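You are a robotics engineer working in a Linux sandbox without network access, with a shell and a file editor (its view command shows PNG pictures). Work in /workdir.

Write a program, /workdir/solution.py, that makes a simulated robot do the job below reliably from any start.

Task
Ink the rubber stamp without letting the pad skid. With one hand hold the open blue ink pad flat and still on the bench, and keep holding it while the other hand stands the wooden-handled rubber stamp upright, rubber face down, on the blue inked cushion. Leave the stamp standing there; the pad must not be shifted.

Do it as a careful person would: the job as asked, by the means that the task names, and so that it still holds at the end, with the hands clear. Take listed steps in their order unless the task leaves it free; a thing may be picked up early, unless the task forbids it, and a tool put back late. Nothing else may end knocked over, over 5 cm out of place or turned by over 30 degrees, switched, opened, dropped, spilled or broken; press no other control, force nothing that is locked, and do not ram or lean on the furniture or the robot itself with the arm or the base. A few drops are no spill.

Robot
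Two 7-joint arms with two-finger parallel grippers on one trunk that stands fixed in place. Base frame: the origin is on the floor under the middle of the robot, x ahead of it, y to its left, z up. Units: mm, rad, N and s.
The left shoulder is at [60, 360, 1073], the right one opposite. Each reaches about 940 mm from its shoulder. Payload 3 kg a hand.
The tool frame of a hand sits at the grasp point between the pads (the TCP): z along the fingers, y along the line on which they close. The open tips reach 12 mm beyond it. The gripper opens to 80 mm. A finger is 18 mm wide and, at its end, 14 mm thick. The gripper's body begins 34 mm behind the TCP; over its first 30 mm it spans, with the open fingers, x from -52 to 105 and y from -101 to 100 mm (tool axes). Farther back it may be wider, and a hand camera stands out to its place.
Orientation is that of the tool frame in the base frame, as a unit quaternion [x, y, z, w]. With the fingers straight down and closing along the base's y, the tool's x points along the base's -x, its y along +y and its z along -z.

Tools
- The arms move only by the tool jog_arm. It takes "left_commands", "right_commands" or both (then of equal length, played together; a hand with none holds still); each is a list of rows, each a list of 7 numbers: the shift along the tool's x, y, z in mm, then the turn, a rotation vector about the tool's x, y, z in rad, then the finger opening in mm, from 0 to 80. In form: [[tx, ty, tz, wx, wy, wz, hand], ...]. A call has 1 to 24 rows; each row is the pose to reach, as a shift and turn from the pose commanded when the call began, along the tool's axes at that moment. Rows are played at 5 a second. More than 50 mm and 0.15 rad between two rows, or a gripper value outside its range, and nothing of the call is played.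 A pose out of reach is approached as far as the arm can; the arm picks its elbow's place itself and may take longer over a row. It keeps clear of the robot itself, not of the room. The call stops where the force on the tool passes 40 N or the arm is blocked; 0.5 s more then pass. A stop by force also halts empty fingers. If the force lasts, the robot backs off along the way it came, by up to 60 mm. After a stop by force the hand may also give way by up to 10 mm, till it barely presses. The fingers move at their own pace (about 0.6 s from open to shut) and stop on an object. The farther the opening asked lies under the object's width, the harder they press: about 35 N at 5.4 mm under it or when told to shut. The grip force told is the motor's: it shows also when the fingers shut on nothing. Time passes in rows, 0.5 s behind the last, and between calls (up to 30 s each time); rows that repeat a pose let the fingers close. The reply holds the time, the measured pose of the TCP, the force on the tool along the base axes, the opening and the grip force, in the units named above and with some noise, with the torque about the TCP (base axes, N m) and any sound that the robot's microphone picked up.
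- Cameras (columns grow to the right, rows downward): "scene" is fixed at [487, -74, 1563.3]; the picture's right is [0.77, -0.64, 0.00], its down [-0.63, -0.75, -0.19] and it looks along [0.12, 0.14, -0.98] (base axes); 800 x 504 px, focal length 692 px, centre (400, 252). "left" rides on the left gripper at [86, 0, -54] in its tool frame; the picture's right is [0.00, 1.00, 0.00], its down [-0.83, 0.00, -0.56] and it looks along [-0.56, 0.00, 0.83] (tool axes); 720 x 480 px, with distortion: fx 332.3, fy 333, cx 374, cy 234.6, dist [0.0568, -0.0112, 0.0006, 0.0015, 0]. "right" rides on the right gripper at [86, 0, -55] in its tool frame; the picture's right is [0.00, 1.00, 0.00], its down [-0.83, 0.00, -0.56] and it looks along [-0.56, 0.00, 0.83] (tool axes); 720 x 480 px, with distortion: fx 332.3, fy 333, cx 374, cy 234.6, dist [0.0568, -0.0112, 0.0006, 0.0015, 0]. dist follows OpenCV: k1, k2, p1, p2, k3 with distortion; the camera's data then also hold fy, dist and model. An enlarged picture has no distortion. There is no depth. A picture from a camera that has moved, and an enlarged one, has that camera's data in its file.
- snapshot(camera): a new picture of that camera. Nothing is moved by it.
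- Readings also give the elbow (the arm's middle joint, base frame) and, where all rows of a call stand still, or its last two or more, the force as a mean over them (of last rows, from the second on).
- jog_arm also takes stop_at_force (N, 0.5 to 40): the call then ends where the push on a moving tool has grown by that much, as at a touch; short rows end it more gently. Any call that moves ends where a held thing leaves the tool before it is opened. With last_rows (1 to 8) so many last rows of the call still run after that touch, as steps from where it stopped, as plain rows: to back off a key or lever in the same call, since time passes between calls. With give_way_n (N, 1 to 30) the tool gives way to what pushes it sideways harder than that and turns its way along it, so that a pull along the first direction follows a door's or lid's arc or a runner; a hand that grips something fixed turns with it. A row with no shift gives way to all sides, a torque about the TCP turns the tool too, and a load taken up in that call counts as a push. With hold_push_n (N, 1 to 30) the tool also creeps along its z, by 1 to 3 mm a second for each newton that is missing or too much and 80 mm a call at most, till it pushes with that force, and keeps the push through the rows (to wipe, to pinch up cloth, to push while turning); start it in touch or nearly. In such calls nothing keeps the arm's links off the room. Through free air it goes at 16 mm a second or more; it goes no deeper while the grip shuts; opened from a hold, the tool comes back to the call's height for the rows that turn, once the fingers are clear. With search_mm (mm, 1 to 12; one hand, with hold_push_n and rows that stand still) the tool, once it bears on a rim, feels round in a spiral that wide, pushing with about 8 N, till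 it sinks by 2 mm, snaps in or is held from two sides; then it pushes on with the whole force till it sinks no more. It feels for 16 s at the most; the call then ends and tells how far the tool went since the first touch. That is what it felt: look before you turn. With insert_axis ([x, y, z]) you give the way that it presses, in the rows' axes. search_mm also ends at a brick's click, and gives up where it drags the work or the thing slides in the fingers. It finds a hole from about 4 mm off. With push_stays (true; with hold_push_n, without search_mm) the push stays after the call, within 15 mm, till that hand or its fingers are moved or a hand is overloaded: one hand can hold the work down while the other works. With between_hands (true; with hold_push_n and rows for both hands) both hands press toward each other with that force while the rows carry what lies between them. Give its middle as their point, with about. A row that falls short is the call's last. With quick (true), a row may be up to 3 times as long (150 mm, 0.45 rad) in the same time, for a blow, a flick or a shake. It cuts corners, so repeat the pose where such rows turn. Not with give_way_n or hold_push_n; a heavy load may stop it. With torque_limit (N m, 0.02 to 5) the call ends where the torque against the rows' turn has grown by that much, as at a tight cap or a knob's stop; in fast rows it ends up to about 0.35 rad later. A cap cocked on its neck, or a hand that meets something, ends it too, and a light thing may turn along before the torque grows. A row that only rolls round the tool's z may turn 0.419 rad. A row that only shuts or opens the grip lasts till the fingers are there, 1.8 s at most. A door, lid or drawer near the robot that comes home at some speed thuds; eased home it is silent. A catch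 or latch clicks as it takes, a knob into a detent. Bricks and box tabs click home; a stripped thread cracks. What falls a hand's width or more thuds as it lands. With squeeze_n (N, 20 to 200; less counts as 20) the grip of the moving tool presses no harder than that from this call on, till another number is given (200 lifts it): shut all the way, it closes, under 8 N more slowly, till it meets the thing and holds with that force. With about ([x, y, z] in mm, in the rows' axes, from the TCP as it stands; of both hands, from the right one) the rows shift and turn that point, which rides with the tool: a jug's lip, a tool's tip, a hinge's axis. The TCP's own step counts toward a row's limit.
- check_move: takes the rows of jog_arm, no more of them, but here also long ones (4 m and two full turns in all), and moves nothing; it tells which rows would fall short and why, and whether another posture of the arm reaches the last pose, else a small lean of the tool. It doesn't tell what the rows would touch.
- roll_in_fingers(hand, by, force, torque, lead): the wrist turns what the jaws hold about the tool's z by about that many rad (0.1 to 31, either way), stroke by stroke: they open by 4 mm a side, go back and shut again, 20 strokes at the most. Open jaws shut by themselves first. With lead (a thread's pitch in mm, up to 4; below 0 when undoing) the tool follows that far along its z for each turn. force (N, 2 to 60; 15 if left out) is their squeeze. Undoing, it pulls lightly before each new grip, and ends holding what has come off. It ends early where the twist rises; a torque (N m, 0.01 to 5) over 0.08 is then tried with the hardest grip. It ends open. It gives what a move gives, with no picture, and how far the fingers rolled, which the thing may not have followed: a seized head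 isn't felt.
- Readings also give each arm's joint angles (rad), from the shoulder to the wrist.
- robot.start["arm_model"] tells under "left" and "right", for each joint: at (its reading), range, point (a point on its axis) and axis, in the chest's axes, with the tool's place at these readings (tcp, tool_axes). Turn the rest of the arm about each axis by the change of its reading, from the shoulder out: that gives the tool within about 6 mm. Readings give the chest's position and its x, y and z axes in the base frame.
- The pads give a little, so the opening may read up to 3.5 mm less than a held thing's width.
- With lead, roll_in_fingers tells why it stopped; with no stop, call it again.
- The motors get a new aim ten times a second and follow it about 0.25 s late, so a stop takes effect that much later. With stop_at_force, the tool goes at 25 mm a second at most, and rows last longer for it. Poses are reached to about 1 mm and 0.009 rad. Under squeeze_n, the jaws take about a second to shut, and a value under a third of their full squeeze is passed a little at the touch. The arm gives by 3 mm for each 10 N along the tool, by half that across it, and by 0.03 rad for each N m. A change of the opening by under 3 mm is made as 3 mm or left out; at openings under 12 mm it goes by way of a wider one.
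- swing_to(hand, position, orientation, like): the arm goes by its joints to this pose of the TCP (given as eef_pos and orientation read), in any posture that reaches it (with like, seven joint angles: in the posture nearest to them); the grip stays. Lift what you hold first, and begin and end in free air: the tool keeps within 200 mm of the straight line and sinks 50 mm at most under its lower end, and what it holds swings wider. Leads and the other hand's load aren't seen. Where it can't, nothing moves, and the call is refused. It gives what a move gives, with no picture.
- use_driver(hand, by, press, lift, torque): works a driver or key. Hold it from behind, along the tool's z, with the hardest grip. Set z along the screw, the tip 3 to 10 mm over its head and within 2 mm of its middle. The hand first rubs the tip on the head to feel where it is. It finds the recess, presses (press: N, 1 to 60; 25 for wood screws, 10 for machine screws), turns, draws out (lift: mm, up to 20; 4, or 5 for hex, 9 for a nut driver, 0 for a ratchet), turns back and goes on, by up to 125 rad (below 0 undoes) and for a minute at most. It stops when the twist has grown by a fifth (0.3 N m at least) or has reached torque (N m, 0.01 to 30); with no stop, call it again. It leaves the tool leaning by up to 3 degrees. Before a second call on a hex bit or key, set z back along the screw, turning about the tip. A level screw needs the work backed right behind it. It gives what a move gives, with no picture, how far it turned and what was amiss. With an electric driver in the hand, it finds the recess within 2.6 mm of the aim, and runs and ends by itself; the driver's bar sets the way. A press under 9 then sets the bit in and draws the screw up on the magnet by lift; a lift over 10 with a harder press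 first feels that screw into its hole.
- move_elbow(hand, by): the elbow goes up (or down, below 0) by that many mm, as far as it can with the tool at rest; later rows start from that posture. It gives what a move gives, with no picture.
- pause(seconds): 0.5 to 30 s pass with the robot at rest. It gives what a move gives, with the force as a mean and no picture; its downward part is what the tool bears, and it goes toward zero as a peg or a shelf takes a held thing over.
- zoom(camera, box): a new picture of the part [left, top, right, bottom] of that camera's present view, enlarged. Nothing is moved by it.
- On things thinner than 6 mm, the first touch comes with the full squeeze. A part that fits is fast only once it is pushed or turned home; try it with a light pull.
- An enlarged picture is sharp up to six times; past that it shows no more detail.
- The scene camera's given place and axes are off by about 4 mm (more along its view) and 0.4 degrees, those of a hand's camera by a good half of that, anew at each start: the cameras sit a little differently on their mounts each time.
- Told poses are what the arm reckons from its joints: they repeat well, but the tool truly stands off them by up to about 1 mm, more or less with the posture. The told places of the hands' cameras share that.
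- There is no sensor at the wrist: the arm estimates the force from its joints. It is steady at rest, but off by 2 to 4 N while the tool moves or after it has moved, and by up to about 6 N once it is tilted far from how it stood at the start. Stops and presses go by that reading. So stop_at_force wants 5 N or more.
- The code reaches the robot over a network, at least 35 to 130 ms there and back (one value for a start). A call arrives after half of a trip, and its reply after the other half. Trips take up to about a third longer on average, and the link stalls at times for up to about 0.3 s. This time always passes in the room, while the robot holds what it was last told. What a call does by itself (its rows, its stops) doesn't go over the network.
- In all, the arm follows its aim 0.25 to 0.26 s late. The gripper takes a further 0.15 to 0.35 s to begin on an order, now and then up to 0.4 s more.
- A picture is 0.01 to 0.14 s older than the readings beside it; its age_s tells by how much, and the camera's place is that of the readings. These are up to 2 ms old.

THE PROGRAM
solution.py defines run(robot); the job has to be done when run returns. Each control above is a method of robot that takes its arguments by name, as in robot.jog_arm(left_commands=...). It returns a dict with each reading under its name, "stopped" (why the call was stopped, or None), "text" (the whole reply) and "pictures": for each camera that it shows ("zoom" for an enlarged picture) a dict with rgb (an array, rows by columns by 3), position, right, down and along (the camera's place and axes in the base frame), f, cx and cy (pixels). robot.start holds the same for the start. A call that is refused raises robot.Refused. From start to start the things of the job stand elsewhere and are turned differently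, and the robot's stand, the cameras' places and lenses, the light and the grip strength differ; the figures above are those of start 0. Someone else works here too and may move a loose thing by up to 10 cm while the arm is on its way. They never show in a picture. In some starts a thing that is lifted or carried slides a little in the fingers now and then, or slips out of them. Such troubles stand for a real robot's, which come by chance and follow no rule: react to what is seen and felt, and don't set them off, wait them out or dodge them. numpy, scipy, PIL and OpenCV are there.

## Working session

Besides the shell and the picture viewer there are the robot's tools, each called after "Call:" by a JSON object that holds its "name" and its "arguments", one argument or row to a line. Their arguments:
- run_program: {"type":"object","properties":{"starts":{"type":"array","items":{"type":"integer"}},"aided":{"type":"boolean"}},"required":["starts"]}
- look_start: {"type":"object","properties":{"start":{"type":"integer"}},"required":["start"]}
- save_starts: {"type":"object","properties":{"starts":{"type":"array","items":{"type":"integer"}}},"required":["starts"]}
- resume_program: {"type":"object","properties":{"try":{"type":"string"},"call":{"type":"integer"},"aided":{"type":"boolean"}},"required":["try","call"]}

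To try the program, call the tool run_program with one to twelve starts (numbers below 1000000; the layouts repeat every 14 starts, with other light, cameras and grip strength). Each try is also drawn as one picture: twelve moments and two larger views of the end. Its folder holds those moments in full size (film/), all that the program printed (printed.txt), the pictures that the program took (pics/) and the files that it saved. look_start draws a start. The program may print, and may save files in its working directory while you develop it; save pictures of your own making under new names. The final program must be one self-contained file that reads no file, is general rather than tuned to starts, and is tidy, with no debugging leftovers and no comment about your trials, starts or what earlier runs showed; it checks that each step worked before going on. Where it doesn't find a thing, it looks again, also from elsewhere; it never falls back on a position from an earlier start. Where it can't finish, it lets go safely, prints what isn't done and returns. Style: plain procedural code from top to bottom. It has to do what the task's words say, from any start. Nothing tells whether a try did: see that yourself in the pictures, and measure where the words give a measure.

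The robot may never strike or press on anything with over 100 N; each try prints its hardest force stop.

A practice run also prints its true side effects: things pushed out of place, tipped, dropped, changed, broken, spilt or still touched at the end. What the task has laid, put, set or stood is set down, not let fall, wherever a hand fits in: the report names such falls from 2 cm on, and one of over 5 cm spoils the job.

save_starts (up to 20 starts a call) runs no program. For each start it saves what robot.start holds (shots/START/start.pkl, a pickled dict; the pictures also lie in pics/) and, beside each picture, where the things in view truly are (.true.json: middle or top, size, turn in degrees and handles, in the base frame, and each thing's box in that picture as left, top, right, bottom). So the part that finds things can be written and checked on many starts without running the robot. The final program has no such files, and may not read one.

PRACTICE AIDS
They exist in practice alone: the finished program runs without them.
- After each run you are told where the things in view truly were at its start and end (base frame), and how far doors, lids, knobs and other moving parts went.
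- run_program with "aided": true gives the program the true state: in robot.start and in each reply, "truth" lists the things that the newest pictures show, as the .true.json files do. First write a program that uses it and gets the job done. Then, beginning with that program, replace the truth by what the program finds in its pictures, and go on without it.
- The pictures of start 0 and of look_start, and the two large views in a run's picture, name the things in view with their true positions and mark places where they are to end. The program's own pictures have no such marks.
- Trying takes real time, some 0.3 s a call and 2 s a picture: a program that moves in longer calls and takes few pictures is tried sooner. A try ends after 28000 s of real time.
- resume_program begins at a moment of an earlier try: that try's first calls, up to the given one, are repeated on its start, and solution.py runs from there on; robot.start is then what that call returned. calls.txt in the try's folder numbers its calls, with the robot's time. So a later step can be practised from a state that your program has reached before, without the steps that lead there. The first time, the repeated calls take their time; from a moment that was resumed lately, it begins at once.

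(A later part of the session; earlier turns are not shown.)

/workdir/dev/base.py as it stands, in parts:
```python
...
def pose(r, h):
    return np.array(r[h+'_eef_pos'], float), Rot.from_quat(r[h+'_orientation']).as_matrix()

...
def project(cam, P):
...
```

View /workdir/pics/a.png

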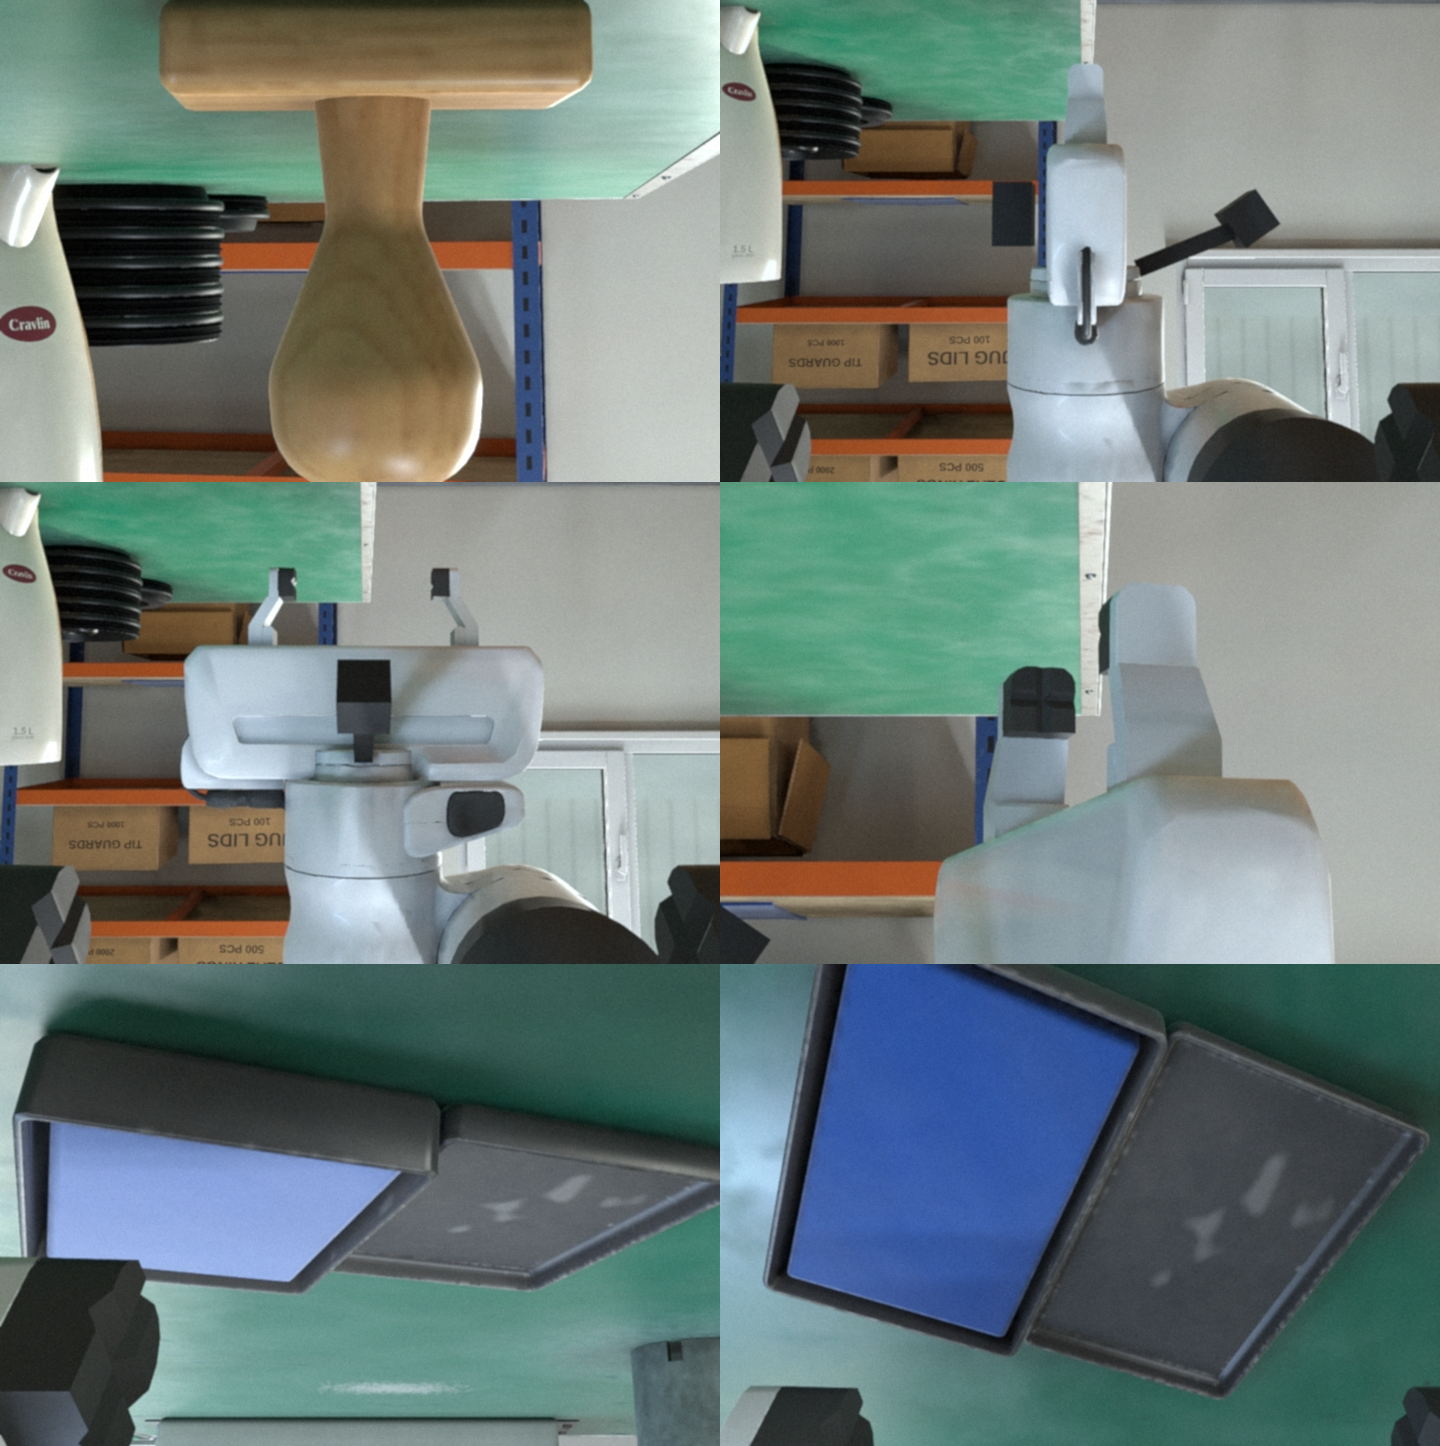

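```bash
cd /workdir; cat > dev/stats.py <<'EOF'
import sys; sys.path.insert(0,'dev')
from base import *
import json
from PIL import Image
cam=json.load(open('runs/003_start4/pics/006_zoom.json')); cam={k:np.array(v) for k,v in cam.items()}
im=np.array(Image.open('runs/003_start4/pics/006_zoom.png').convert('RGB')).astype(float)
# manual profile read-out
def z_at(u,v):
    d=cam['along']+cam['right']*(u-cam['cx'])/cam['f']+cam['down']*(v-cam['cy'])/cam['f']
    n=cam['along']*[1,1,0]; t=(np.array([647,147,0])-cam['position'])@n/(d@n); return cam['position']+t*d
for v,l,r in [(100,316,431),(160,321,427),(215,325,423),(250,311,437),(300,290,460),(340,276,475),(370,271,481),(400,270,482),(430,275,478),(460,288,464),(480,308,445)]:
    a,b=z_at(l,v),z_at(r,v); print(v, round(np.linalg.norm(a-b)/2,1), ((a+b)/2-[647,147,720]).round(1))
names={}
for i in range(20):
    s=pickle.load(open(f'shots/{i}/start.pkl','rb'))
    for c in ('scene','left','right'):
        cam=s['pictures'][c]; t=json.load(open(f'shots/{i}/pics/000_{c}.true.json'))['things']
        rgb=cv2.blur(cam['rgb'],(3,3)).astype(float)
        out=[]
        for th in t:
            if i%14 in(0,4,12): names[th['name']]=(th.get('centre'),th.get('size'),th.get('yaw'))
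            if th['name']=='rubber stamp' and 'box' in th: P=np.array(th['centre'])+[0,0,22]
            elif 'top' in th and th['name']=='ink pad': P=np.array(th['top'])
            else: continue
            u,v=project(cam,P)[0]
            if 0<=u<rgb.shape[1]-1 and 0<=v<rgb.shape[0]-1:
                p=rgb[int(v),int(u)]; out.append((th['name'][:3],p.astype(int).tolist()))
        print(i,c,out)
for k,v in names.items(): print(k,v)
EOF
python3 dev/stats.py
```

```text
100 8.8 [-1.9  0.3 17.1]
160 8.1 [-1.9  0.3 26.4]
215 7.5 [-1.8  0.3 34.8]
250 9.6 [-1.7  0.3 40.1]
300 12.9 [-1.8  0.3 47.6]
340 15.0 [-1.8  0.3 53.6]
370 15.8 [-1.9  0.3 58.1]
400 15.9 [-1.8  0.3 62.5]
430 15.2 [-1.9  0.3 66.9]
460 13.2 [-1.7  0.3 71.3]
480 10.2 [-1.8  0.3 74.3]
0 scene [('rub', [205, 165, 118]), ('ink', [58, 94, 171])]
0 left [('rub', [153, 111, 73]), ('ink', [65, 93, 158])]
0 right [('rub', [56, 59, 64]), ('ink', [85, 113, 183])]
1 scene [('rub', [196, 150, 101]), ('ink', [51, 79, 146])]
1 left [('rub', [208, 151, 98]), ('ink', [97, 114, 166])]
1 right [('ink', [58, 78, 132])]
2 scene [('rub', [122, 95, 66]), ('ink', [35, 56, 100])]
2 left [('rub', [168, 131, 85]), ('ink', [70, 93, 147])]
2 right [('rub', [163, 122, 77]), ('ink', [31, 30, 28])]
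3 scene [('rub', [174, 125, 81]), ('ink', [51, 78, 140])]
3 left [('rub', [187, 140, 91]), ('ink', [70, 89, 142])]
3 right [('rub', [181, 133, 87]), ('ink', [47, 68, 119])]
4 scene [('rub', [230, 181, 134]), ('ink', [59, 97, 178])]
4 left [('rub', [208, 168, 123]), ('ink', [94, 120, 183])]
4 right [('ink', [70, 106, 185])]
5 scene [('rub', [171, 126, 81]), ('ink', [54, 84, 151])]
5 left [('rub', [185, 139, 86]), ('ink', [108, 127, 180])]
5 right [('ink', [66, 87, 145])]
6 scene [('rub', [218, 163, 105]), ('ink', [59, 87, 139])]
6 left [('rub', [155, 114, 67]), ('ink', [100, 119, 171])]
6 right [('ink', [62, 88, 151])]
7 scene [('rub', [229, 162, 95]), ('ink', [75, 108, 178])]
7 left [('rub', [254, 195, 114]), ('ink', [112, 134, 192])]
7 right [('ink', [86, 110, 171])]
8 scene [('rub', [246, 185, 129]), ('ink', [73, 109, 188])]
8 left [('rub', [206, 167, 120]), ('ink', [93, 119, 180])]
8 right [('rub', [210, 159, 110]), ('ink', [101, 123, 183])]
9 scene [('rub', [159, 116, 73]), ('ink', [43, 69, 126])]
9 left [('rub', [178, 126, 77]), ('ink', [92, 109, 158])]
9 right [('rub', [166, 122, 78]), ('ink', [54, 76, 130])]
10 scene [('rub', [177, 136, 88]), ('ink', [49, 79, 139])]
10 left [('rub', [197, 147, 93]), ('ink', [73, 100, 159])]
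10 right [('ink', [72, 95, 147])]
11 scene [('rub', [144, 108, 71]), ('ink', [42, 69, 129])]
11 left [('rub', [153, 115, 76])]
11 right [('ink', [50, 73, 125])]
12 scene [('rub', [173, 129, 80]), ('ink', [58, 91, 157])]
12 left [('rub', [177, 130, 81]), ('ink', [94, 110, 154])]
12 right [('ink', [91, 117, 175])]
13 scene [('rub', [196, 151, 107]), ('ink', [56, 87, 156])]
13 left [('rub', [212, 159, 103]), ('ink', [106, 130, 191])]
13 right [('ink', [135, 126, 114])]
14 scene [('rub', [251, 197, 147]), ('ink', [72, 111, 192])]
14 left [('rub', [184, 128, 80]), ('ink', [82, 104, 161])]
14 right [('rub', [205, 163, 112])]
15 scene [('rub', [182, 140, 89]), ('ink', [56, 90, 159])]
15 left [('rub', [44, 41, 38]), ('ink', [103, 122, 168])]
15 right [('ink', [74, 98, 156])]
16 scene [('rub', [173, 131, 87]), ('ink', [48, 75, 134])]
16 left [('rub', [170, 125, 72]), ('ink', [86, 105, 146])]
16 right [('ink', [73, 95, 148])]
17 scene [('rub', [213, 168, 124]), ('ink', [55, 88, 162])]
17 left [('rub', [216, 163, 110]), ('ink', [84, 109, 175])]
17 right [('rub', [221, 164, 104]), ('ink', [87, 114, 181])]
18 scene [('rub', [175, 137, 91]), ('ink', [48, 79, 147])]
18 left [('rub', [161, 128, 90]), ('ink', [82, 105, 158])]
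18 right [('ink', [75, 99, 156])]
19 scene [('rub', [204, 156, 107]), ('ink', [68, 108, 196])]
19 left [('rub', [254, 219, 156]), ('ink', [156, 191, 255])]
19 right [('ink', [108, 139, 210])]
ink pad (None, [96.0, 58.0], -23.0)
rubber stamp ([647.0, 147.0, 759.0], [62.0, 32.0, 78.0], 170.0)
marker pen ([750.0, -260.0, 729.0], [135.0, 20.0, 18.0], 0.0)
based vacuum jug ([633.0, -498.0, 841.0], [205.0, 155.0, 242.0], 78.0)
jug lid ([629.0, -519.0, 729.0], None, None)
socket wrench ([950.0, 60.0, 756.0], [220.0, 70.0, 72.0], -10.0)
jug base ([628.0, -522.0, 960.0], [144.0, 144.0, 28.0], 78.0)
```

Call:
{"name": "save_starts", "arguments": {
  "starts": [20,21,22,23,24,25,26,27,28,29,30,31,32,33,34,35,36,37,38,39]
}}

```text
shots/20: start.pkl, pics/000_scene.true.json, pics/000_right.true.json, pics/000_left.true.json
shots/21: start.pkl, pics/000_scene.true.json, pics/000_right.true.json, pics/000_left.true.json
shots/22: start.pkl, pics/000_scene.true.json, pics/000_right.true.json, pics/000_left.true.json
shots/23: start.pkl, pics/000_scene.true.json, pics/000_right.true.json, pics/000_left.true.json
shots/24: start.pkl, pics/000_scene.true.json, pics/000_right.true.json, pics/000_left.true.json
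shots/25: start.pkl, pics/000_scene.true.json, pics/000_right.true.json, pics/000_left.true.json
shots/26: start.pkl, pics/000_scene.true.json, pics/000_right.true.json, pics/000_left.true.json
shots/27: start.pkl, pics/000_scene.true.json, pics/000_right.true.json, pics/000_left.true.json
shots/28: start.pkl, pics/000_scene.true.json, pics/000_right.true.json, pics/000_left.true.json
shots/29: start.pkl, pics/000_scene.true.json, pics/000_right.true.json, pics/000_left.true.json
shots/30: start.pkl, pics/000_scene.true.json, pics/000_right.true.json, pics/000_left.true.json
shots/31: start.pkl, pics/000_scene.true.json, pics/000_right.true.json, pics/000_left.true.json
shots/32: start.pkl, pics/000_scene.true.json, pics/000_right.true.json, pics/000_left.true.json
shots/33: start.pkl, pics/000_scene.true.json, pics/000_right.true.json, pics/000_left.true.json
shots/34: start.pkl, pics/000_scene.true.json, pics/000_right.true.json, pics/000_left.true.json
shots/35: start.pkl, pics/000_scene.true.json, pics/000_right.true.json, pics/000_left.true.json
shots/36: start.pkl, pics/000_scene.true.json, pics/000_right.true.json, pics/000_left.true.json
shots/37: start.pkl, pics/000_scene.true.json, pics/000_right.true.json, pics/000_left.true.json
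shots/38: start.pkl, pics/000_scene.true.json, pics/000_right.true.json, pics/000_left.true.json
shots/39: start.pkl, pics/000_scene.true.json, pics/000_right.true.json, pics/000_left.true.json
```

Call:
{"name": "save_starts", "arguments": {
  "starts": [40,41,42,43,44,45,46,47,48,49,50,51,52,53,54,55,56,57,58,59]
}}

```text
shots/40: start.pkl, pics/000_scene.true.json, pics/000_right.true.json, pics/000_left.true.json
shots/41: start.pkl, pics/000_scene.true.json, pics/000_right.true.json, pics/000_left.true.json
shots/42: start.pkl, pics/000_scene.true.json, pics/000_right.true.json, pics/000_left.true.json
shots/43: start.pkl, pics/000_scene.true.json, pics/000_right.true.json, pics/000_left.true.json
shots/44: start.pkl, pics/000_scene.true.json, pics/000_right.true.json, pics/000_left.true.json
shots/45: start.pkl, pics/000_scene.true.json, pics/000_right.true.json, pics/000_left.true.json
shots/46: start.pkl, pics/000_scene.true.json, pics/000_right.true.json, pics/000_left.true.json
shots/47: start.pkl, pics/000_scene.true.json, pics/000_right.true.json, pics/000_left.true.json
shots/48: start.pkl, pics/000_scene.true.json, pics/000_right.true.json, pics/000_left.true.json
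shots/49: start.pkl, pics/000_scene.true.json, pics/000_right.true.json, pics/000_left.true.json
shots/50: start.pkl, pics/000_scene.true.json, pics/000_right.true.json, pics/000_left.true.json
shots/51: start.pkl, pics/000_scene.true.json, pics/000_right.true.json, pics/000_left.true.json
shots/52: start.pkl, pics/000_scene.true.json, pics/000_right.true.json, pics/000_left.true.json
shots/53: start.pkl, pics/000_scene.true.json, pics/000_right.true.json, pics/000_left.true.json
shots/54: start.pkl, pics/000_scene.true.json, pics/000_right.true.json, pics/000_left.true.json
shots/55: start.pkl, pics/000_scene.true.json, pics/000_right.true.json, pics/000_left.true.json
shots/56: start.pkl, pics/000_scene.true.json, pics/000_right.true.json, pics/000_left.true.json
shots/57: start.pkl, pics/000_scene.true.json, pics/000_right.true.json, pics/000_left.true.json
shots/58: start.pkl, pics/000_scene.true.json, pics/000_right.true.json, pics/000_left.true.json
shots/59: start.pkl, pics/000_scene.true.json, pics/000_right.true.json, pics/000_left.true.json
```

```bash
cd /workdir; cat > dev/p1_see.py <<'EOF'
"""Hold the open ink pad down with one hand and stand the rubber stamp on its cushion with the other.

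Lengths are in mm, angles in rad, forces in N. A pose is a pair (position, rotation matrix).
"""
import cv2
import numpy as np
from scipy import ndimage
from scipy.optimize import minimize
from scipy.spatial.transform import Rotation

UP = np.array([0.0, 0.0, 1.0])
HANDS = ("left", "right")

# The pad's frame lies on the bench under the cushion's middle: x along the hinge, y toward the lid.
CUSHION_HALF = np.array([48.0, 29.0])
CUSHION_TOP = 14.0
LID_MIDDLE = 72.0
LID_FLOOR = 4.0
CUSHION_SHAPE = [np.array([[48.0 * i, 29.0 * j, CUSHION_TOP] for i in (-1, 1) for j in (-1, 1)])]

# The stamp's frame lies in the middle of its rubber face: x along the block, z up the handle.
KNOB = np.array([0.0, 0.0, 62.0])
KNOB_WIDTH = 32.0
BLOCK = np.array([[x * i, y * j, z] for i in (-1, 1) for j in (-1, 1) for x, y, z in
                  [(29, 14, 0), (31, 14.5, 4), (29.5, 16, 4), (31, 14.5, 16), (29.5, 16, 16), (29.5, 14.5, 18)]])
NECK, PEAR = (np.array([[r * np.cos(a), r * np.sin(a), z] for z, r in profile
                        for a in np.arange(16) * np.pi / 8])
              for profile in ([(17, 8.8), (35, 7.5)],
                              [(35, 7.5), (54, 15), (61, 16), (67, 15.2), (72, 12.7), (76, 8), (78, 2)]))
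STAMP_SHAPE = [BLOCK, NECK, PEAR]


# ---------------------------------------------------------------- geometry

def turn(axis, angle):
    return Rotation.from_euler(axis, angle).as_matrix()


def yaw_of(rot):
    return np.arctan2(rot[1, 0], rot[0, 0])


def tilt_of(rot):
    return np.arccos(np.clip(rot[2, 2], -1, 1))


def angle_between(a, b):
    return Rotation.from_matrix(a.T @ b).magnitude()


def to_base(pose, points):
    return pose[0] + np.asarray(points) @ pose[1].T


def to_local(pose, points):
    return (np.asarray(points) - pose[0]) @ pose[1]


def compose(a, b):
    return to_base(a, b[0]), a[1] @ b[1]


def inverse(pose):
    return -pose[0] @ pose[1], pose[1].T


def shifted(pose, by):
    return pose[0] + by, pose[1]


# ---------------------------------------------------------------- seeing

def ramp(value, low, high):
    return np.clip((value - low) / (high - low), 0, 1)


def read_view(picture):
    """A picture with maps of how wooden, ink blue, bench green and grey each pixel is."""
    r, g, b = cv2.split(cv2.GaussianBlur(picture["rgb"].astype(np.float32), (0, 0), 0.7))
    total = r + g + b + 30
    wood = ramp((r - (g + b) / 2) / total, 0.02, 0.08)
    blue = ramp((b - g) / total, 0.05, 0.085)
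    green = ramp((g - r) / total, 0.01, 0.04) * (1 - blue)
    grey = (1 - wood) * (1 - blue) * (1 - green)
    blue *= ramp((b - g) / (cv2.dilate(b - g, np.ones((7, 7))).clip(1)), 0.2, 0.7)
    return dict(picture, wood=wood, blue=blue, green=green, grey=grey)


def project(view, points):
    """Pixels of points in the base frame; what lies behind the camera lands far off the picture."""
    ray = np.asarray(points) - view["position"]
    depth = np.maximum(ray @ view["along"], 1e-3)
    x, y = np.clip(ray @ view["right"] / depth, -2, 2), np.clip(ray @ view["down"] / depth, -2, 2)
    k1, k2, p1, p2, k3 = view.get("dist", np.zeros(5))
    r2 = x * x + y * y
    gain = 1 + r2 * (k1 + r2 * (k2 + r2 * k3))
    x, y = (x * gain + 2 * p1 * x * y + p2 * (r2 + 2 * x * x),
            y * gain + 2 * p2 * x * y + p1 * (r2 + 2 * y * y))
    return np.stack([view["f"] * x + view["cx"], view.get("fy", view["f"]) * y + view["cy"]], -1)


def rays(view, pixels):
    lens = np.array([[view["f"], 0, view["cx"]], [0, view.get("fy", view["f"]), view["cy"]], [0, 0, 1]])
    flat = cv2.undistortPoints(np.asarray(pixels, float).reshape(-1, 1, 2), lens,
                               np.asarray(view.get("dist", np.zeros(5)), float))[:, 0]
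    return view["along"] + flat @ np.array([view["right"], view["down"]])


def sample(view, image, points):
    """The image's values where the points show, nan outside the picture."""
    u, v = np.moveaxis(project(view, points), -1, 0)
    return ndimage.map_coordinates(image, [v, u], order=1, cval=np.nan)


def fit_shape(view, colour, shape, pose, free, about=np.zeros(3), size=110):
    """Move a shape's outline onto the patch of a colour, starting at pose.

    free holds the first search step for x, y, z and for turns about the base's axes (0: fixed).
    Returns the pose and its contrast: 1 where all inside has the colour and nothing around has.
    """
    points, cuts = np.vstack(shape) - about, np.cumsum([len(part) for part in shape])[:-1]
    pivot, free = to_base(pose, about), np.array(free, float)
    pixels = project(view, to_base(pose, points + about))
    scale = size / max(np.ptp(pixels, axis=0).max(), 1)
    corner = (pixels.min(0) + pixels.max(0)) / 2 - size / scale
    warp = np.column_stack([scale * np.eye(2), -scale * corner])
    patch = cv2.warpAffine(view[colour], warp, (2 * size, 2 * size))
    brush = cv2.getStructuringElement(cv2.MORPH_ELLIPSE, (size // 14 * 2 + 1,) * 2)

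    def posed(steps):
        change = np.zeros(6)
        change[free > 0] = steps * free[free > 0]
        return pivot + change[:3], Rotation.from_rotvec(change[3:]).as_matrix() @ pose[1]

    def contrast(steps):
        mask = np.zeros(patch.shape, np.uint8)
        for part in np.split((project(view, to_base(posed(steps), points)) - corner) * scale, cuts):
            cv2.fillConvexPoly(mask, cv2.convexHull(np.int32(part * 16)), 1, cv2.LINE_8, 4)
        return cv2.mean(patch, mask)[0] - cv2.mean(patch, cv2.dilate(mask, brush) - mask)[0]

    steps = np.zeros(np.count_nonzero(free))
    for reach in (1.0, -0.4) if len(steps) else ():
        simplex = np.vstack([steps, steps + reach * np.eye(len(steps))])
        steps = minimize(lambda s: -contrast(s), steps, method="Nelder-Mead", options=dict(
            initial_simplex=simplex, xatol=0.04, fatol=0.002, maxfev=60 * len(steps))).x
    position, rot = posed(steps)
    return (position - rot @ about, rot), contrast(steps)


def lid_greyness(view, pad):
    spots = [[x, LID_MIDDLE + y, LID_FLOOR] for x in range(-45, 46, 9) for y in range(-10, 27, 6)]
    return np.nan_to_num(sample(view, view["grey"], to_base(pad, spots)), nan=0.5).mean()


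def find_pad(view, bench=None):
    """The pad's pose from its blue cushion and the grey lid beside it, or None."""
    patches = cv2.morphologyEx(np.uint8(view["blue"] > 0.5), cv2.MORPH_OPEN, np.ones((3, 3)))
    best, best_contrast = None, 0.7
    for outline in cv2.findContours(patches, cv2.RETR_EXTERNAL, cv2.CHAIN_APPROX_SIMPLE)[0]:
        sight = rays(view, outline)
        if cv2.contourArea(outline) < 250 or sight[:, 2].max() > -0.15:
            continue
        middle, sides, angle = cv2.minAreaRect(np.float32(sight[:, :2] / -sight[:, 2:]))
        drop = np.sqrt(4 * CUSHION_HALF.prod() / (sides[0] * sides[1]))
        if bench is not None:
            drop = view["position"][2] - bench - CUSHION_TOP
        guess = (view["position"] + drop * np.array([*middle, -1]) - CUSHION_TOP * UP,
                 turn("z", np.radians(angle + (90 if sides[1] > sides[0] else 0))))
        pad, contrast = fit_shape(view, "blue", CUSHION_SHAPE, guess, [3, 3, 6, 0, 0, 0.05], size=200)
        flipped = pad[0], pad[1] @ turn("z", np.pi)
        lead = lid_greyness(view, pad) - lid_greyness(view, flipped)
        if contrast > best_contrast and abs(lead) > 0.25:
            best, best_contrast = (pad if lead > 0 else flipped), contrast
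    return best


def find_stamp(view, bench, near=None):
    """The pose of the stamp, standing or lying, and its contrast; None if it doesn't show."""
    xs, ys = np.arange(300, 1200, 4.0), np.arange(-700, 700, 4.0)
    cells = np.stack(np.meshgrid(xs, ys, [bench + 20], indexing="ij"), -1)[:, :, 0]
    wood = np.nan_to_num(sample(view, view["wood"], cells))
    spot = cv2.GaussianBlur(wood, (0, 0), 3.5) - cv2.GaussianBlur(wood, (0, 0), 12)
    if near is not None:
        spot[np.linalg.norm(cells[..., :2] - near[:2], axis=-1) > 150] = 0
    peaks = (spot == cv2.dilate(spot, np.ones((15, 15)))) & (spot > 0.3)
    ways = [(0.0, turn("z", yaw)) for yaw in np.arange(6) * np.pi / 6]
    ways += [(lift, turn("z", yaw) @ fallen) for yaw in np.arange(12) * np.pi / 6
             for lift, fallen in ((16.0, turn("x", np.pi / 2)), (35.0, turn("y", 1.88)))]
    best = None, 0.0
    for cell in cells[peaks][np.argsort(-spot[peaks])[:6]]:
        sight, guesses = cell - view["position"], []
        for lift, rot in ways:
            middle = rot @ [0, 0, 26]
            spot_on_ray = cell + sight * (bench + lift + middle[2] - cell[2]) / sight[2]
            guesses.append(fit_shape(view, "wood", STAMP_SHAPE, (spot_on_ray - middle, rot), np.zeros(6), size=60))
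        guesses = [max(guesses[:6], key=lambda g: g[1]), *sorted(guesses[6:], key=lambda g: -g[1])[:2]]
        for guess, _ in guesses:
            found = fit_shape(view, "wood", STAMP_SHAPE, guess, [6, 6, 0, 0, 0, 0.25], KNOB / 2, size=70)
            best = max(best, found, key=lambda g: g[1])
    return best

EOF
cat > dev/t_see.py <<'EOF'
import sys,pickle,json,time; sys.path.insert(0,'dev')
from p1_see import *
for i in range(int(sys.argv[1]),int(sys.argv[2])):
    s=pickle.load(open(f'shots/{i}/start.pkl','rb'))
    t=json.load(open(f'shots/{i}/pics/000_scene.true.json'))['things']
    top=[a for a in t if a['name']=='ink pad' and 'top' in a][0]; st=[a for a in t if a['name']=='rubber stamp'][0]
    line=f'{i:2d}'
    for c in ('scene','left','right'):
        v=read_view(s['pictures'][c]); t0=time.time()
        p=find_pad(v)
        line+=f' |{c[0]} '+('pad -' if p is None else 'pad %s %.0f'%((p[0]+14*UP-top['top']).round().astype(int), (np.degrees(yaw_of(p[1]))-top['yaw']+180)%360-180))
        q,k=find_stamp(v,720)
        line+=' st -' if q is None or k<0.5 else ' st %s %.0f t%.0f c%.2f'%((q[0]+39*UP-st['centre']).round().astype(int)[:2], (np.degrees(yaw_of(q[1]))-st['yaw']+90)%180-90,np.degrees(tilt_of(q[1])),k)
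    print(line,'%.1fs'%(time.time()-t0))
EOF
python3 dev/t_see.py 0 30 > /tmp/a.txt & python3 dev/t_see.py 30 60 > /tmp/b.txt; wait; cat /tmp/a.txt /tmp/b.txt
```

```text
 0 |s pad [-8 -2 58] 0 st [1 4] -1 t0 c0.91 |l pad [-2 13 15] 0 st [1 0] 0 t0 c0.80 |r pad [ -9 -11  14] 0 st [159 235] 51 t90 c0.57 0.7s
 1 |s pad [-4 13 52] -0 st [-1  6] -0 t0 c0.91 |l pad [-14  22  15] 1 st [-1  1] 1 t0 c0.86 |r pad [ -6 -11  16] 0 st [-13 -39] 0 t108 c0.59 0.6s
 2 |s pad [ 7 19 55] -1 st [-4 10] 0 t0 c0.90 |l pad [-16  18  19] -1 st [ 0 -2] 4 t0 c0.86 |r pad - st [-5 -8] -10 t0 c0.73 0.6s
 3 |s pad [-4 -7 58] -0 st [-10   2] 1 t0 c0.91 |l pad [-19  11  16] -0 st [-4 -6] 5 t0 c0.79 |r pad [-10 -11  14] 1 st [-4 -8] 3 t0 c0.89 0.7s
 4 |s pad [ 8  8 59] -0 st [0 1] -1 t0 c0.90 |l pad [-22  23  16] -0 st [-2 -1] -4 t0 c0.83 |r pad [-16 -13  22] -1 st [413  69] -74 t90 c0.63 0.7s
 5 |s pad [-10   6  56] -1 st [-1 -3] 0 t0 c0.91 |l pad - st [ 1 -1] 1 t0 c0.89 |r pad [-16 -13  17] -1 st [162 -64] -25 t90 c0.52 0.6s
 6 |s pad [10  1 45] -0 st [4 3] -1 t0 c0.93 |l pad - st [ 3 -3] 6 t0 c0.87 |r pad [-11 -12  19] -0 st [280  92] -5 t90 c0.63 0.7s
 7 |s pad [-13   7  57] -0 st [-5 -2] 1 t0 c0.92 |l pad [-8 10  7] -0 st [-2 -2] -2 t0 c0.86 |r pad [-12 -12  20] 0 st [248 -89] 49 t108 c0.54 0.6s
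 8 |s pad [ 0  4 61] 0 st [ 2 -1] 0 t0 c0.93 |l pad [-22  14  16] -1 st [-1  0] 3 t0 c0.88 |r pad [-26 -10  19] 0 st [ 0 -4] 5 t0 c0.87 0.7s
 9 |s pad [-4 -5 52] 1 st [-1 -3] -1 t0 c0.92 |l pad [-16  17  17] 0 st [ 1 -3] 2 t0 c0.91 |r pad [-16  -9  20] -0 st [2 1] -5 t0 c0.76 0.7s
10 |s pad [ 0 -4 49] 0 st [ -60 -273] -19 t0 c0.61 |l pad [-19  11  26] 1 st [ 0 -3] 2 t0 c0.91 |r pad [-12 -11  15] -0 st [291  83] 50 t90 c0.55 1.1s
11 |s pad [-4 17 75] -1 st [-1  3] 1 t0 c0.92 |l pad - st [-2  0] -1 t0 c0.90 |r pad [-10  -6  15] -0 st [ 197 -132] 58 t90 c0.50 0.6s
12 |s pad [-1 -9 64] 0 st [-4  3] -4 t0 c0.85 |l pad [-7  5  5] 3 st [3 1] -1 t0 c0.92 |r pad [-20  -8  14] 1 st - 0.7s
13 |s pad [-10   2  53] 1 st [4 5] 3 t0 c0.89 |l pad [-16  18  10] 1 st [-5  2] -7 t0 c0.82 |r pad - st - 0.7s
14 |s pad [-12  -3  44] -0 st [-5  7] -2 t0 c0.91 |l pad - st [ 0 -1] 0 t0 c0.86 |r pad - st [ 2 -3] 1 t0 c0.80 0.9s
15 |s pad [ 8 -5 48] -0 st [-3 -6] -1 t0 c0.87 |l pad - st - |r pad [-11 -14  19] -1 st - 0.7s
16 |s pad [-21   1  50] 0 st [-1  8] -1 t0 c0.90 |l pad [-13  10   9] -0 st [-2 -2] 4 t0 c0.87 |r pad [-13 -13  16] -1 st [-143 -197] -39 t108 c0.53 0.7s
17 |s pad [ 4  2 66] 0 st [2 1] 0 t0 c0.92 |l pad [-16  17  18] 0 st [-1 -1] -4 t0 c0.81 |r pad [-20 -11  22] 0 st [1 0] 1 t0 c0.90 0.6s
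18 |s pad [ 5 17 52] -0 st [0 1] -1 t0 c0.91 |l pad - st [-1 -2] -4 t0 c0.87 |r pad [-18  -6  16] -1 st [225  65] -28 t90 c0.56 0.6s
19 |s pad [-10  -2  66] 1 st [-9  6] -0 t0 c0.91 |l pad [-21  23  20] 0 st [3 0] 3 t0 c0.86 |r pad [-17 -12  17] -0 st [257 -66] 26 t108 c0.54 0.6s
20 |s pad [ 6 15 62] 1 st [-4 -2] 1 t0 c0.92 |l pad [-17  16  22] 0 st [ 0 -3] 3 t0 c0.89 |r pad [-19 -10  18] 0 st [3 2] -4 t0 c0.69 0.9s
21 |s pad [ 16 -23  68] 1 st [-4 -7] -1 t0 c0.88 |l pad [-17  15  18] 0 st [-23   2] -42 t108 c0.57 |r pad - st [ 191 -564] -6 t108 c0.50 0.7s
22 |s pad [ 8  5 51] -0 st [-1  0] 2 t0 c0.90 |l pad [-19  17  13] 0 st [ 0 -1] 3 t0 c0.87 |r pad [-34 -10  21] 0 st [-2 -1] 1 t0 c0.83 0.7s
23 |s pad [ -5 -10  59] 0 st [6 0] -0 t0 c0.93 |l pad [-17  16  21] 1 st [ 0 -3] 1 t0 c0.93 |r pad [-12 -13  16] 1 st [410 114] 29 t90 c0.52 0.7s
24 |s pad [ 3  1 64] 0 st [-7 -7] 2 t0 c0.89 |l pad [-13  17  15] 0 st [ 5 -4] 27 t108 c0.61 |r pad [-22 -14  17] -1 st [262 113] -31 t108 c0.63 0.7s
25 |s pad [ 0  7 68] -1 st [ 3 -5] 4 t0 c0.88 |l pad [-28  28  24] -0 st [-1 -1] -5 t0 c0.74 |r pad [-15  -7  24] 0 st [469  89] 47 t90 c0.59 0.7s
26 |s pad [ -4 -18  59] 0 st [  3 -10] -3 t0 c0.83 |l pad [-16  19  13] 1 st [ 3 -1] -3 t0 c0.89 |r pad [-27  -8  23] 0 st [0 1] 4 t0 c0.65 0.6s
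27 |s pad [-11   9  55] -0 st [-7  1] -1 t0 c0.93 |l pad [-14  18  20] 1 st [-2 -4] -2 t0 c0.90 |r pad [-13 -10  12] 1 st - 0.6s
28 |s pad [-9 -2 53] 1 st [-5  1] -3 t0 c0.90 |l pad [-10   7  18] 0 st [-2 -4] 3 t0 c0.86 |r pad [-13 -10  17] 1 st [111 241] -84 t90 c0.54 0.6s
29 |s pad [-8 -8 53] -1 st [-1 -6] -1 t0 c0.93 |l pad - st [-2 -2] -3 t0 c0.87 |r pad [-11 -10  10] -0 st - 0.6s
30 |s pad [20 -5 72] -1 st [2 2] 4 t0 c0.84 |l pad [-18  19  23] -0 st [ 1 -3] 4 t0 c0.87 |r pad [ 223   53 -160] 90 st [5 3] -4 t0 c0.82 0.7s
31 |s pad [-8 -4 54] -0 st [6 4] 0 t0 c0.93 |l pad [-10  13  17] 0 st [-1 -3] -2 t0 c0.87 |r pad [-16 -11  16] 0 st [292 118] 48 t90 c0.51 0.9s
32 |s pad [-10  -3  49] -0 st [-2 -1] -1 t0 c0.90 |l pad - st [-4  0] -4 t0 c0.90 |r pad [-14  -9  18] -0 st - 0.7s
33 |s pad [ 4  4 57] 1 st [-4  4] -1 t0 c0.93 |l pad - st [-4 -2] 3 t0 c0.88 |r pad [-16 -14  15] 1 st [147 -88] -78 t108 c0.51 0.9s
34 |s pad [-11   1  52] 0 st [ 2 -2] -2 t0 c0.90 |l pad - st [3 0] 10 t0 c0.84 |r pad [-11  -8  14] 0 st [-258 -529] -16 t0 c0.65 0.6s
35 |s pad [-10   5  57] 0 st [-2  1] 0 t0 c0.91 |l pad [-9 17 21] 0 st [ 5 -1] -4 t0 c0.87 |r pad [ -8 -18  23] -0 st [545 150] -34 t90 c0.50 0.6s
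36 |s pad [-14   8  50] -0 st [0 2] 0 t0 c0.91 |l pad - st [-3 -2] 3 t0 c0.88 |r pad [-33 -11  16] -0 st [-7 -4] -9 t0 c0.83 0.7s
37 |s pad [ 9 -5 61] 0 st [-2 -2] 1 t0 c0.92 |l pad [-14  21  19] 1 st [1 3] 3 t0 c0.90 |r pad [-13 -17  26] -0 st - 0.6s
38 |s pad [-18   0  51] 0 st [1 1] 2 t0 c0.90 |l pad [-19  10  10] -1 st [ 21 -16] 23 t108 c0.64 |r pad [  1 -10   5] -4 st - 0.7s
39 |s pad [ 0 20 56] -1 st [ 4 -3] 0 t0 c0.91 |l pad [-19  26  20] -0 st [-2  0] -6 t0 c0.83 |r pad [-10  -5  14] -0 st [-212 -740] 49 t0 c0.70 0.7s
40 |s pad [-22  12  51] 0 st [-3  0] -1 t0 c0.90 |l pad [-21  17  14] 2 st [-2 -1] -3 t0 c0.89 |r pad [-22  -6  18] 0 st [-104 -598] -76 t108 c0.56 0.8s
41 |s pad [ 6  7 40] 0 st [ 0 -3] -1 t0 c0.90 |l pad [-19  16  18] 1 st [-2  1] -3 t0 c0.87 |r pad [-19 -12  18] 0 st [ 2 -5] 6 t0 c0.83 0.7s
42 |s pad [ 5 -2 49] 0 st [-1 -1] 0 t0 c0.91 |l pad [-11  14  15] 0 st [-16  11] 7 t90 c0.61 |r pad [ -8 -14  16] 0 st [ 0 -3] -2 t0 c0.61 0.7s
43 |s pad [ 7 -2 51] 0 st [-5 -3] -1 t0 c0.89 |l pad [-20  10  15] -0 st [-2 -1] -3 t0 c0.89 |r pad [-12 -16  12] -0 st [ 159 -197] 32 t90 c0.53 0.7s
44 |s pad [ 2 -7 62] -0 st [-4  3] 0 t0 c0.91 |l pad [-23  21  19] -0 st [ 3 -2] 5 t0 c0.54 |r pad - st [224 143] 48 t90 c0.68 0.7s
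45 |s pad [-9  7 52] 0 st [-3  6] 1 t0 c0.92 |l pad [-3 15 10] 1 st [2 0] 2 t0 c0.85 |r pad [-13 -13  18] 0 st [ 2 -2] 1 t0 c0.83 0.8s
46 |s pad [-19   0  51] -0 st [-6 -7] 1 t0 c0.89 |l pad [-18  17  24] -0 st [ 0 -5] -2 t0 c0.84 |r pad [-15 -11  14] -0 st - 0.7s
47 |s pad [17 -5 53] 0 st [ 5 -7] -2 t0 c0.91 |l pad [-20  22  16] 0 st [-3  1] 0 t0 c0.92 |r pad [-15 -15  16] 0 st [-203 -727] -41 t108 c0.53 0.7s
48 |s pad [14 11 60] 0 st [ 5 -5] 0 t0 c0.91 |l pad [-7 18 14] 1 st [ 0 -3] 7 t0 c0.85 |r pad [-22 -11  20] 0 st [3 3] 0 t0 c0.68 0.7s
49 |s pad [-16   0  54] -0 st [ 1 -4] 0 t0 c0.92 |l pad [-9 18 10] 0 st [0 2] -5 t0 c0.82 |r pad [-8 -6 11] 0 st [252 -20] -72 t90 c0.51 0.6s
50 |s pad [ -2 -13  42] 0 st [ 4 -3] -4 t0 c0.89 |l pad [-15  18  17] 0 st [3 0] 3 t0 c0.90 |r pad [-22 -15  16] 1 st - 0.7s
51 |s pad [ 2 15 58] 0 st [5 3] 0 t0 c0.92 |l pad - st [2 2] 5 t0 c0.87 |r pad [-22 -10  16] 1 st [215  -2] -42 t108 c0.54 0.7s
52 |s pad [ 9 -4 52] 0 st - |l pad [-19   5  16] 1 st [-10   0] 53 t108 c0.58 |r pad [-13 -15  16] 0 st [403 181] 11 t90 c0.52 0.7s
53 |s pad [-5 27 75] -1 st [-2  6] -0 t0 c0.79 |l pad - st [-4  0] -2 t0 c0.89 |r pad [-16  -6  18] -1 st [ 122 -155] 35 t108 c0.53 0.7s
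54 |s pad [-26  12  56] -0 st [-5  9] 0 t0 c0.89 |l pad - st [ 0 -1] -3 t0 c0.93 |r pad - st [288  10] -86 t90 c0.59 0.7s
55 |s pad [ -1 -10  48] 0 st [-4  1] 1 t0 c0.87 |l pad [-16   9  17] 0 st [ 7 -3] -2 t0 c0.90 |r pad [-18  -6  18] 1 st [3 4] 8 t0 c0.81 0.7s
56 |s pad [-2 12 57] 0 st [ 5 -3] -1 t0 c0.91 |l pad [-8 14 15] 0 st [ 1 -3] -2 t0 c0.87 |r pad - st [ 1 -3] -1 t0 c0.81 0.6s
57 |s pad [-16   4  46] -0 st [-1 -5] -1 t0 c0.93 |l pad - st [0 1] -4 t0 c0.86 |r pad [-13 -12  13] 0 st [-1 -5] -2 t0 c0.89 0.6s
58 |s pad [-12   2  53] -1 st [-2 -1] -1 t0 c0.91 |l pad [-16  19  19] -0 st [-1  0] 5 t0 c0.86 |r pad [-14  -9  17] -1 st [2 2] -7 t0 c0.83 0.6s
59 |s pad [13 -5 53] 0 st [ 1 -4] 0 t0 c0.92 |l pad [-12  18  15] 0 st [-3  1] -2 t0 c0.81 |r pad [-11 -16  18] -0 st [372  93] 73 t90 c0.57 0.6s
```

```bash
cd /workdir; cat > dev/t2.py <<'EOF'
import sys,pickle,json,time; sys.path.insert(0,'dev')
from p1_see import *
from PIL import Image
def load(p):
    cam={k:(np.array(v) if not isinstance(v,str) else v) for k,v in json.load(open(p+'.json')).items()}
    cam['rgb']=np.array(Image.open(p+'.png').convert('RGB')); return cam
def size(v):
    cs=cv2.findContours(np.uint8(v['blue']>.5),cv2.RETR_EXTERNAL,cv2.CHAIN_APPROX_NONE)[0]; c=max(cs,key=cv2.contourArea)
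    d=rays(v,c); P=v['position']+d*((734-v['position'][2])/d[:,2:])
    px=np.linalg.norm(P.mean(0)-v['position'])/v['f']
    r=cv2.minAreaRect(np.float32(P[:,:2])); return np.round(r[0],1),np.round(sorted(r[1]),1),round(float(px),2)
if __name__=='__main__':
    for p in ['runs/003_start4/pics/028_zoom','runs/003_start4/pics/027_right','runs/002_start4/pics/008_right','runs/003_start4/pics/024_right']:
        print(p,size(read_view(load(p))))
    for i in range(6):
        s=pickle.load(open(f'shots/{i}/start.pkl','rb')); print(size(read_view(s['pictures']['scene'])))
EOF
python3 dev/t2.py
```

```text
runs/003_start4/pics/028_zoom (array([ 694.5, -104.7]), array([ 62.7, 103.4]), 0.25)
runs/003_start4/pics/027_right (array([ 695. , -105.1]), array([ 63.1, 103.2]), 0.51)
runs/002_start4/pics/008_right (array([ 695.3, -105. ]), array([ 63.2, 101.5]), 0.7)
runs/003_start4/pics/024_right (array([ 699.1, -107.1]), array([ 63.5, 100.8]), 0.63)
(array([613.3,   2.9]), array([ 63.5, 100.8]), 1.22)
(array([750.4,  30.1]), array([62.5, 99.9]), 1.32)
(array([750.3, -39.9]), array([ 63.2, 100.7]), 1.25)
(array([ 666.5, -134.6]), array([ 63.1, 101.2]), 1.42)
(array([ 697.3, -104.9]), array([ 63.5, 101.2]), 1.37)
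(array([801.6, -59.8]), array([ 62.7, 100.2]), 1.39)
```

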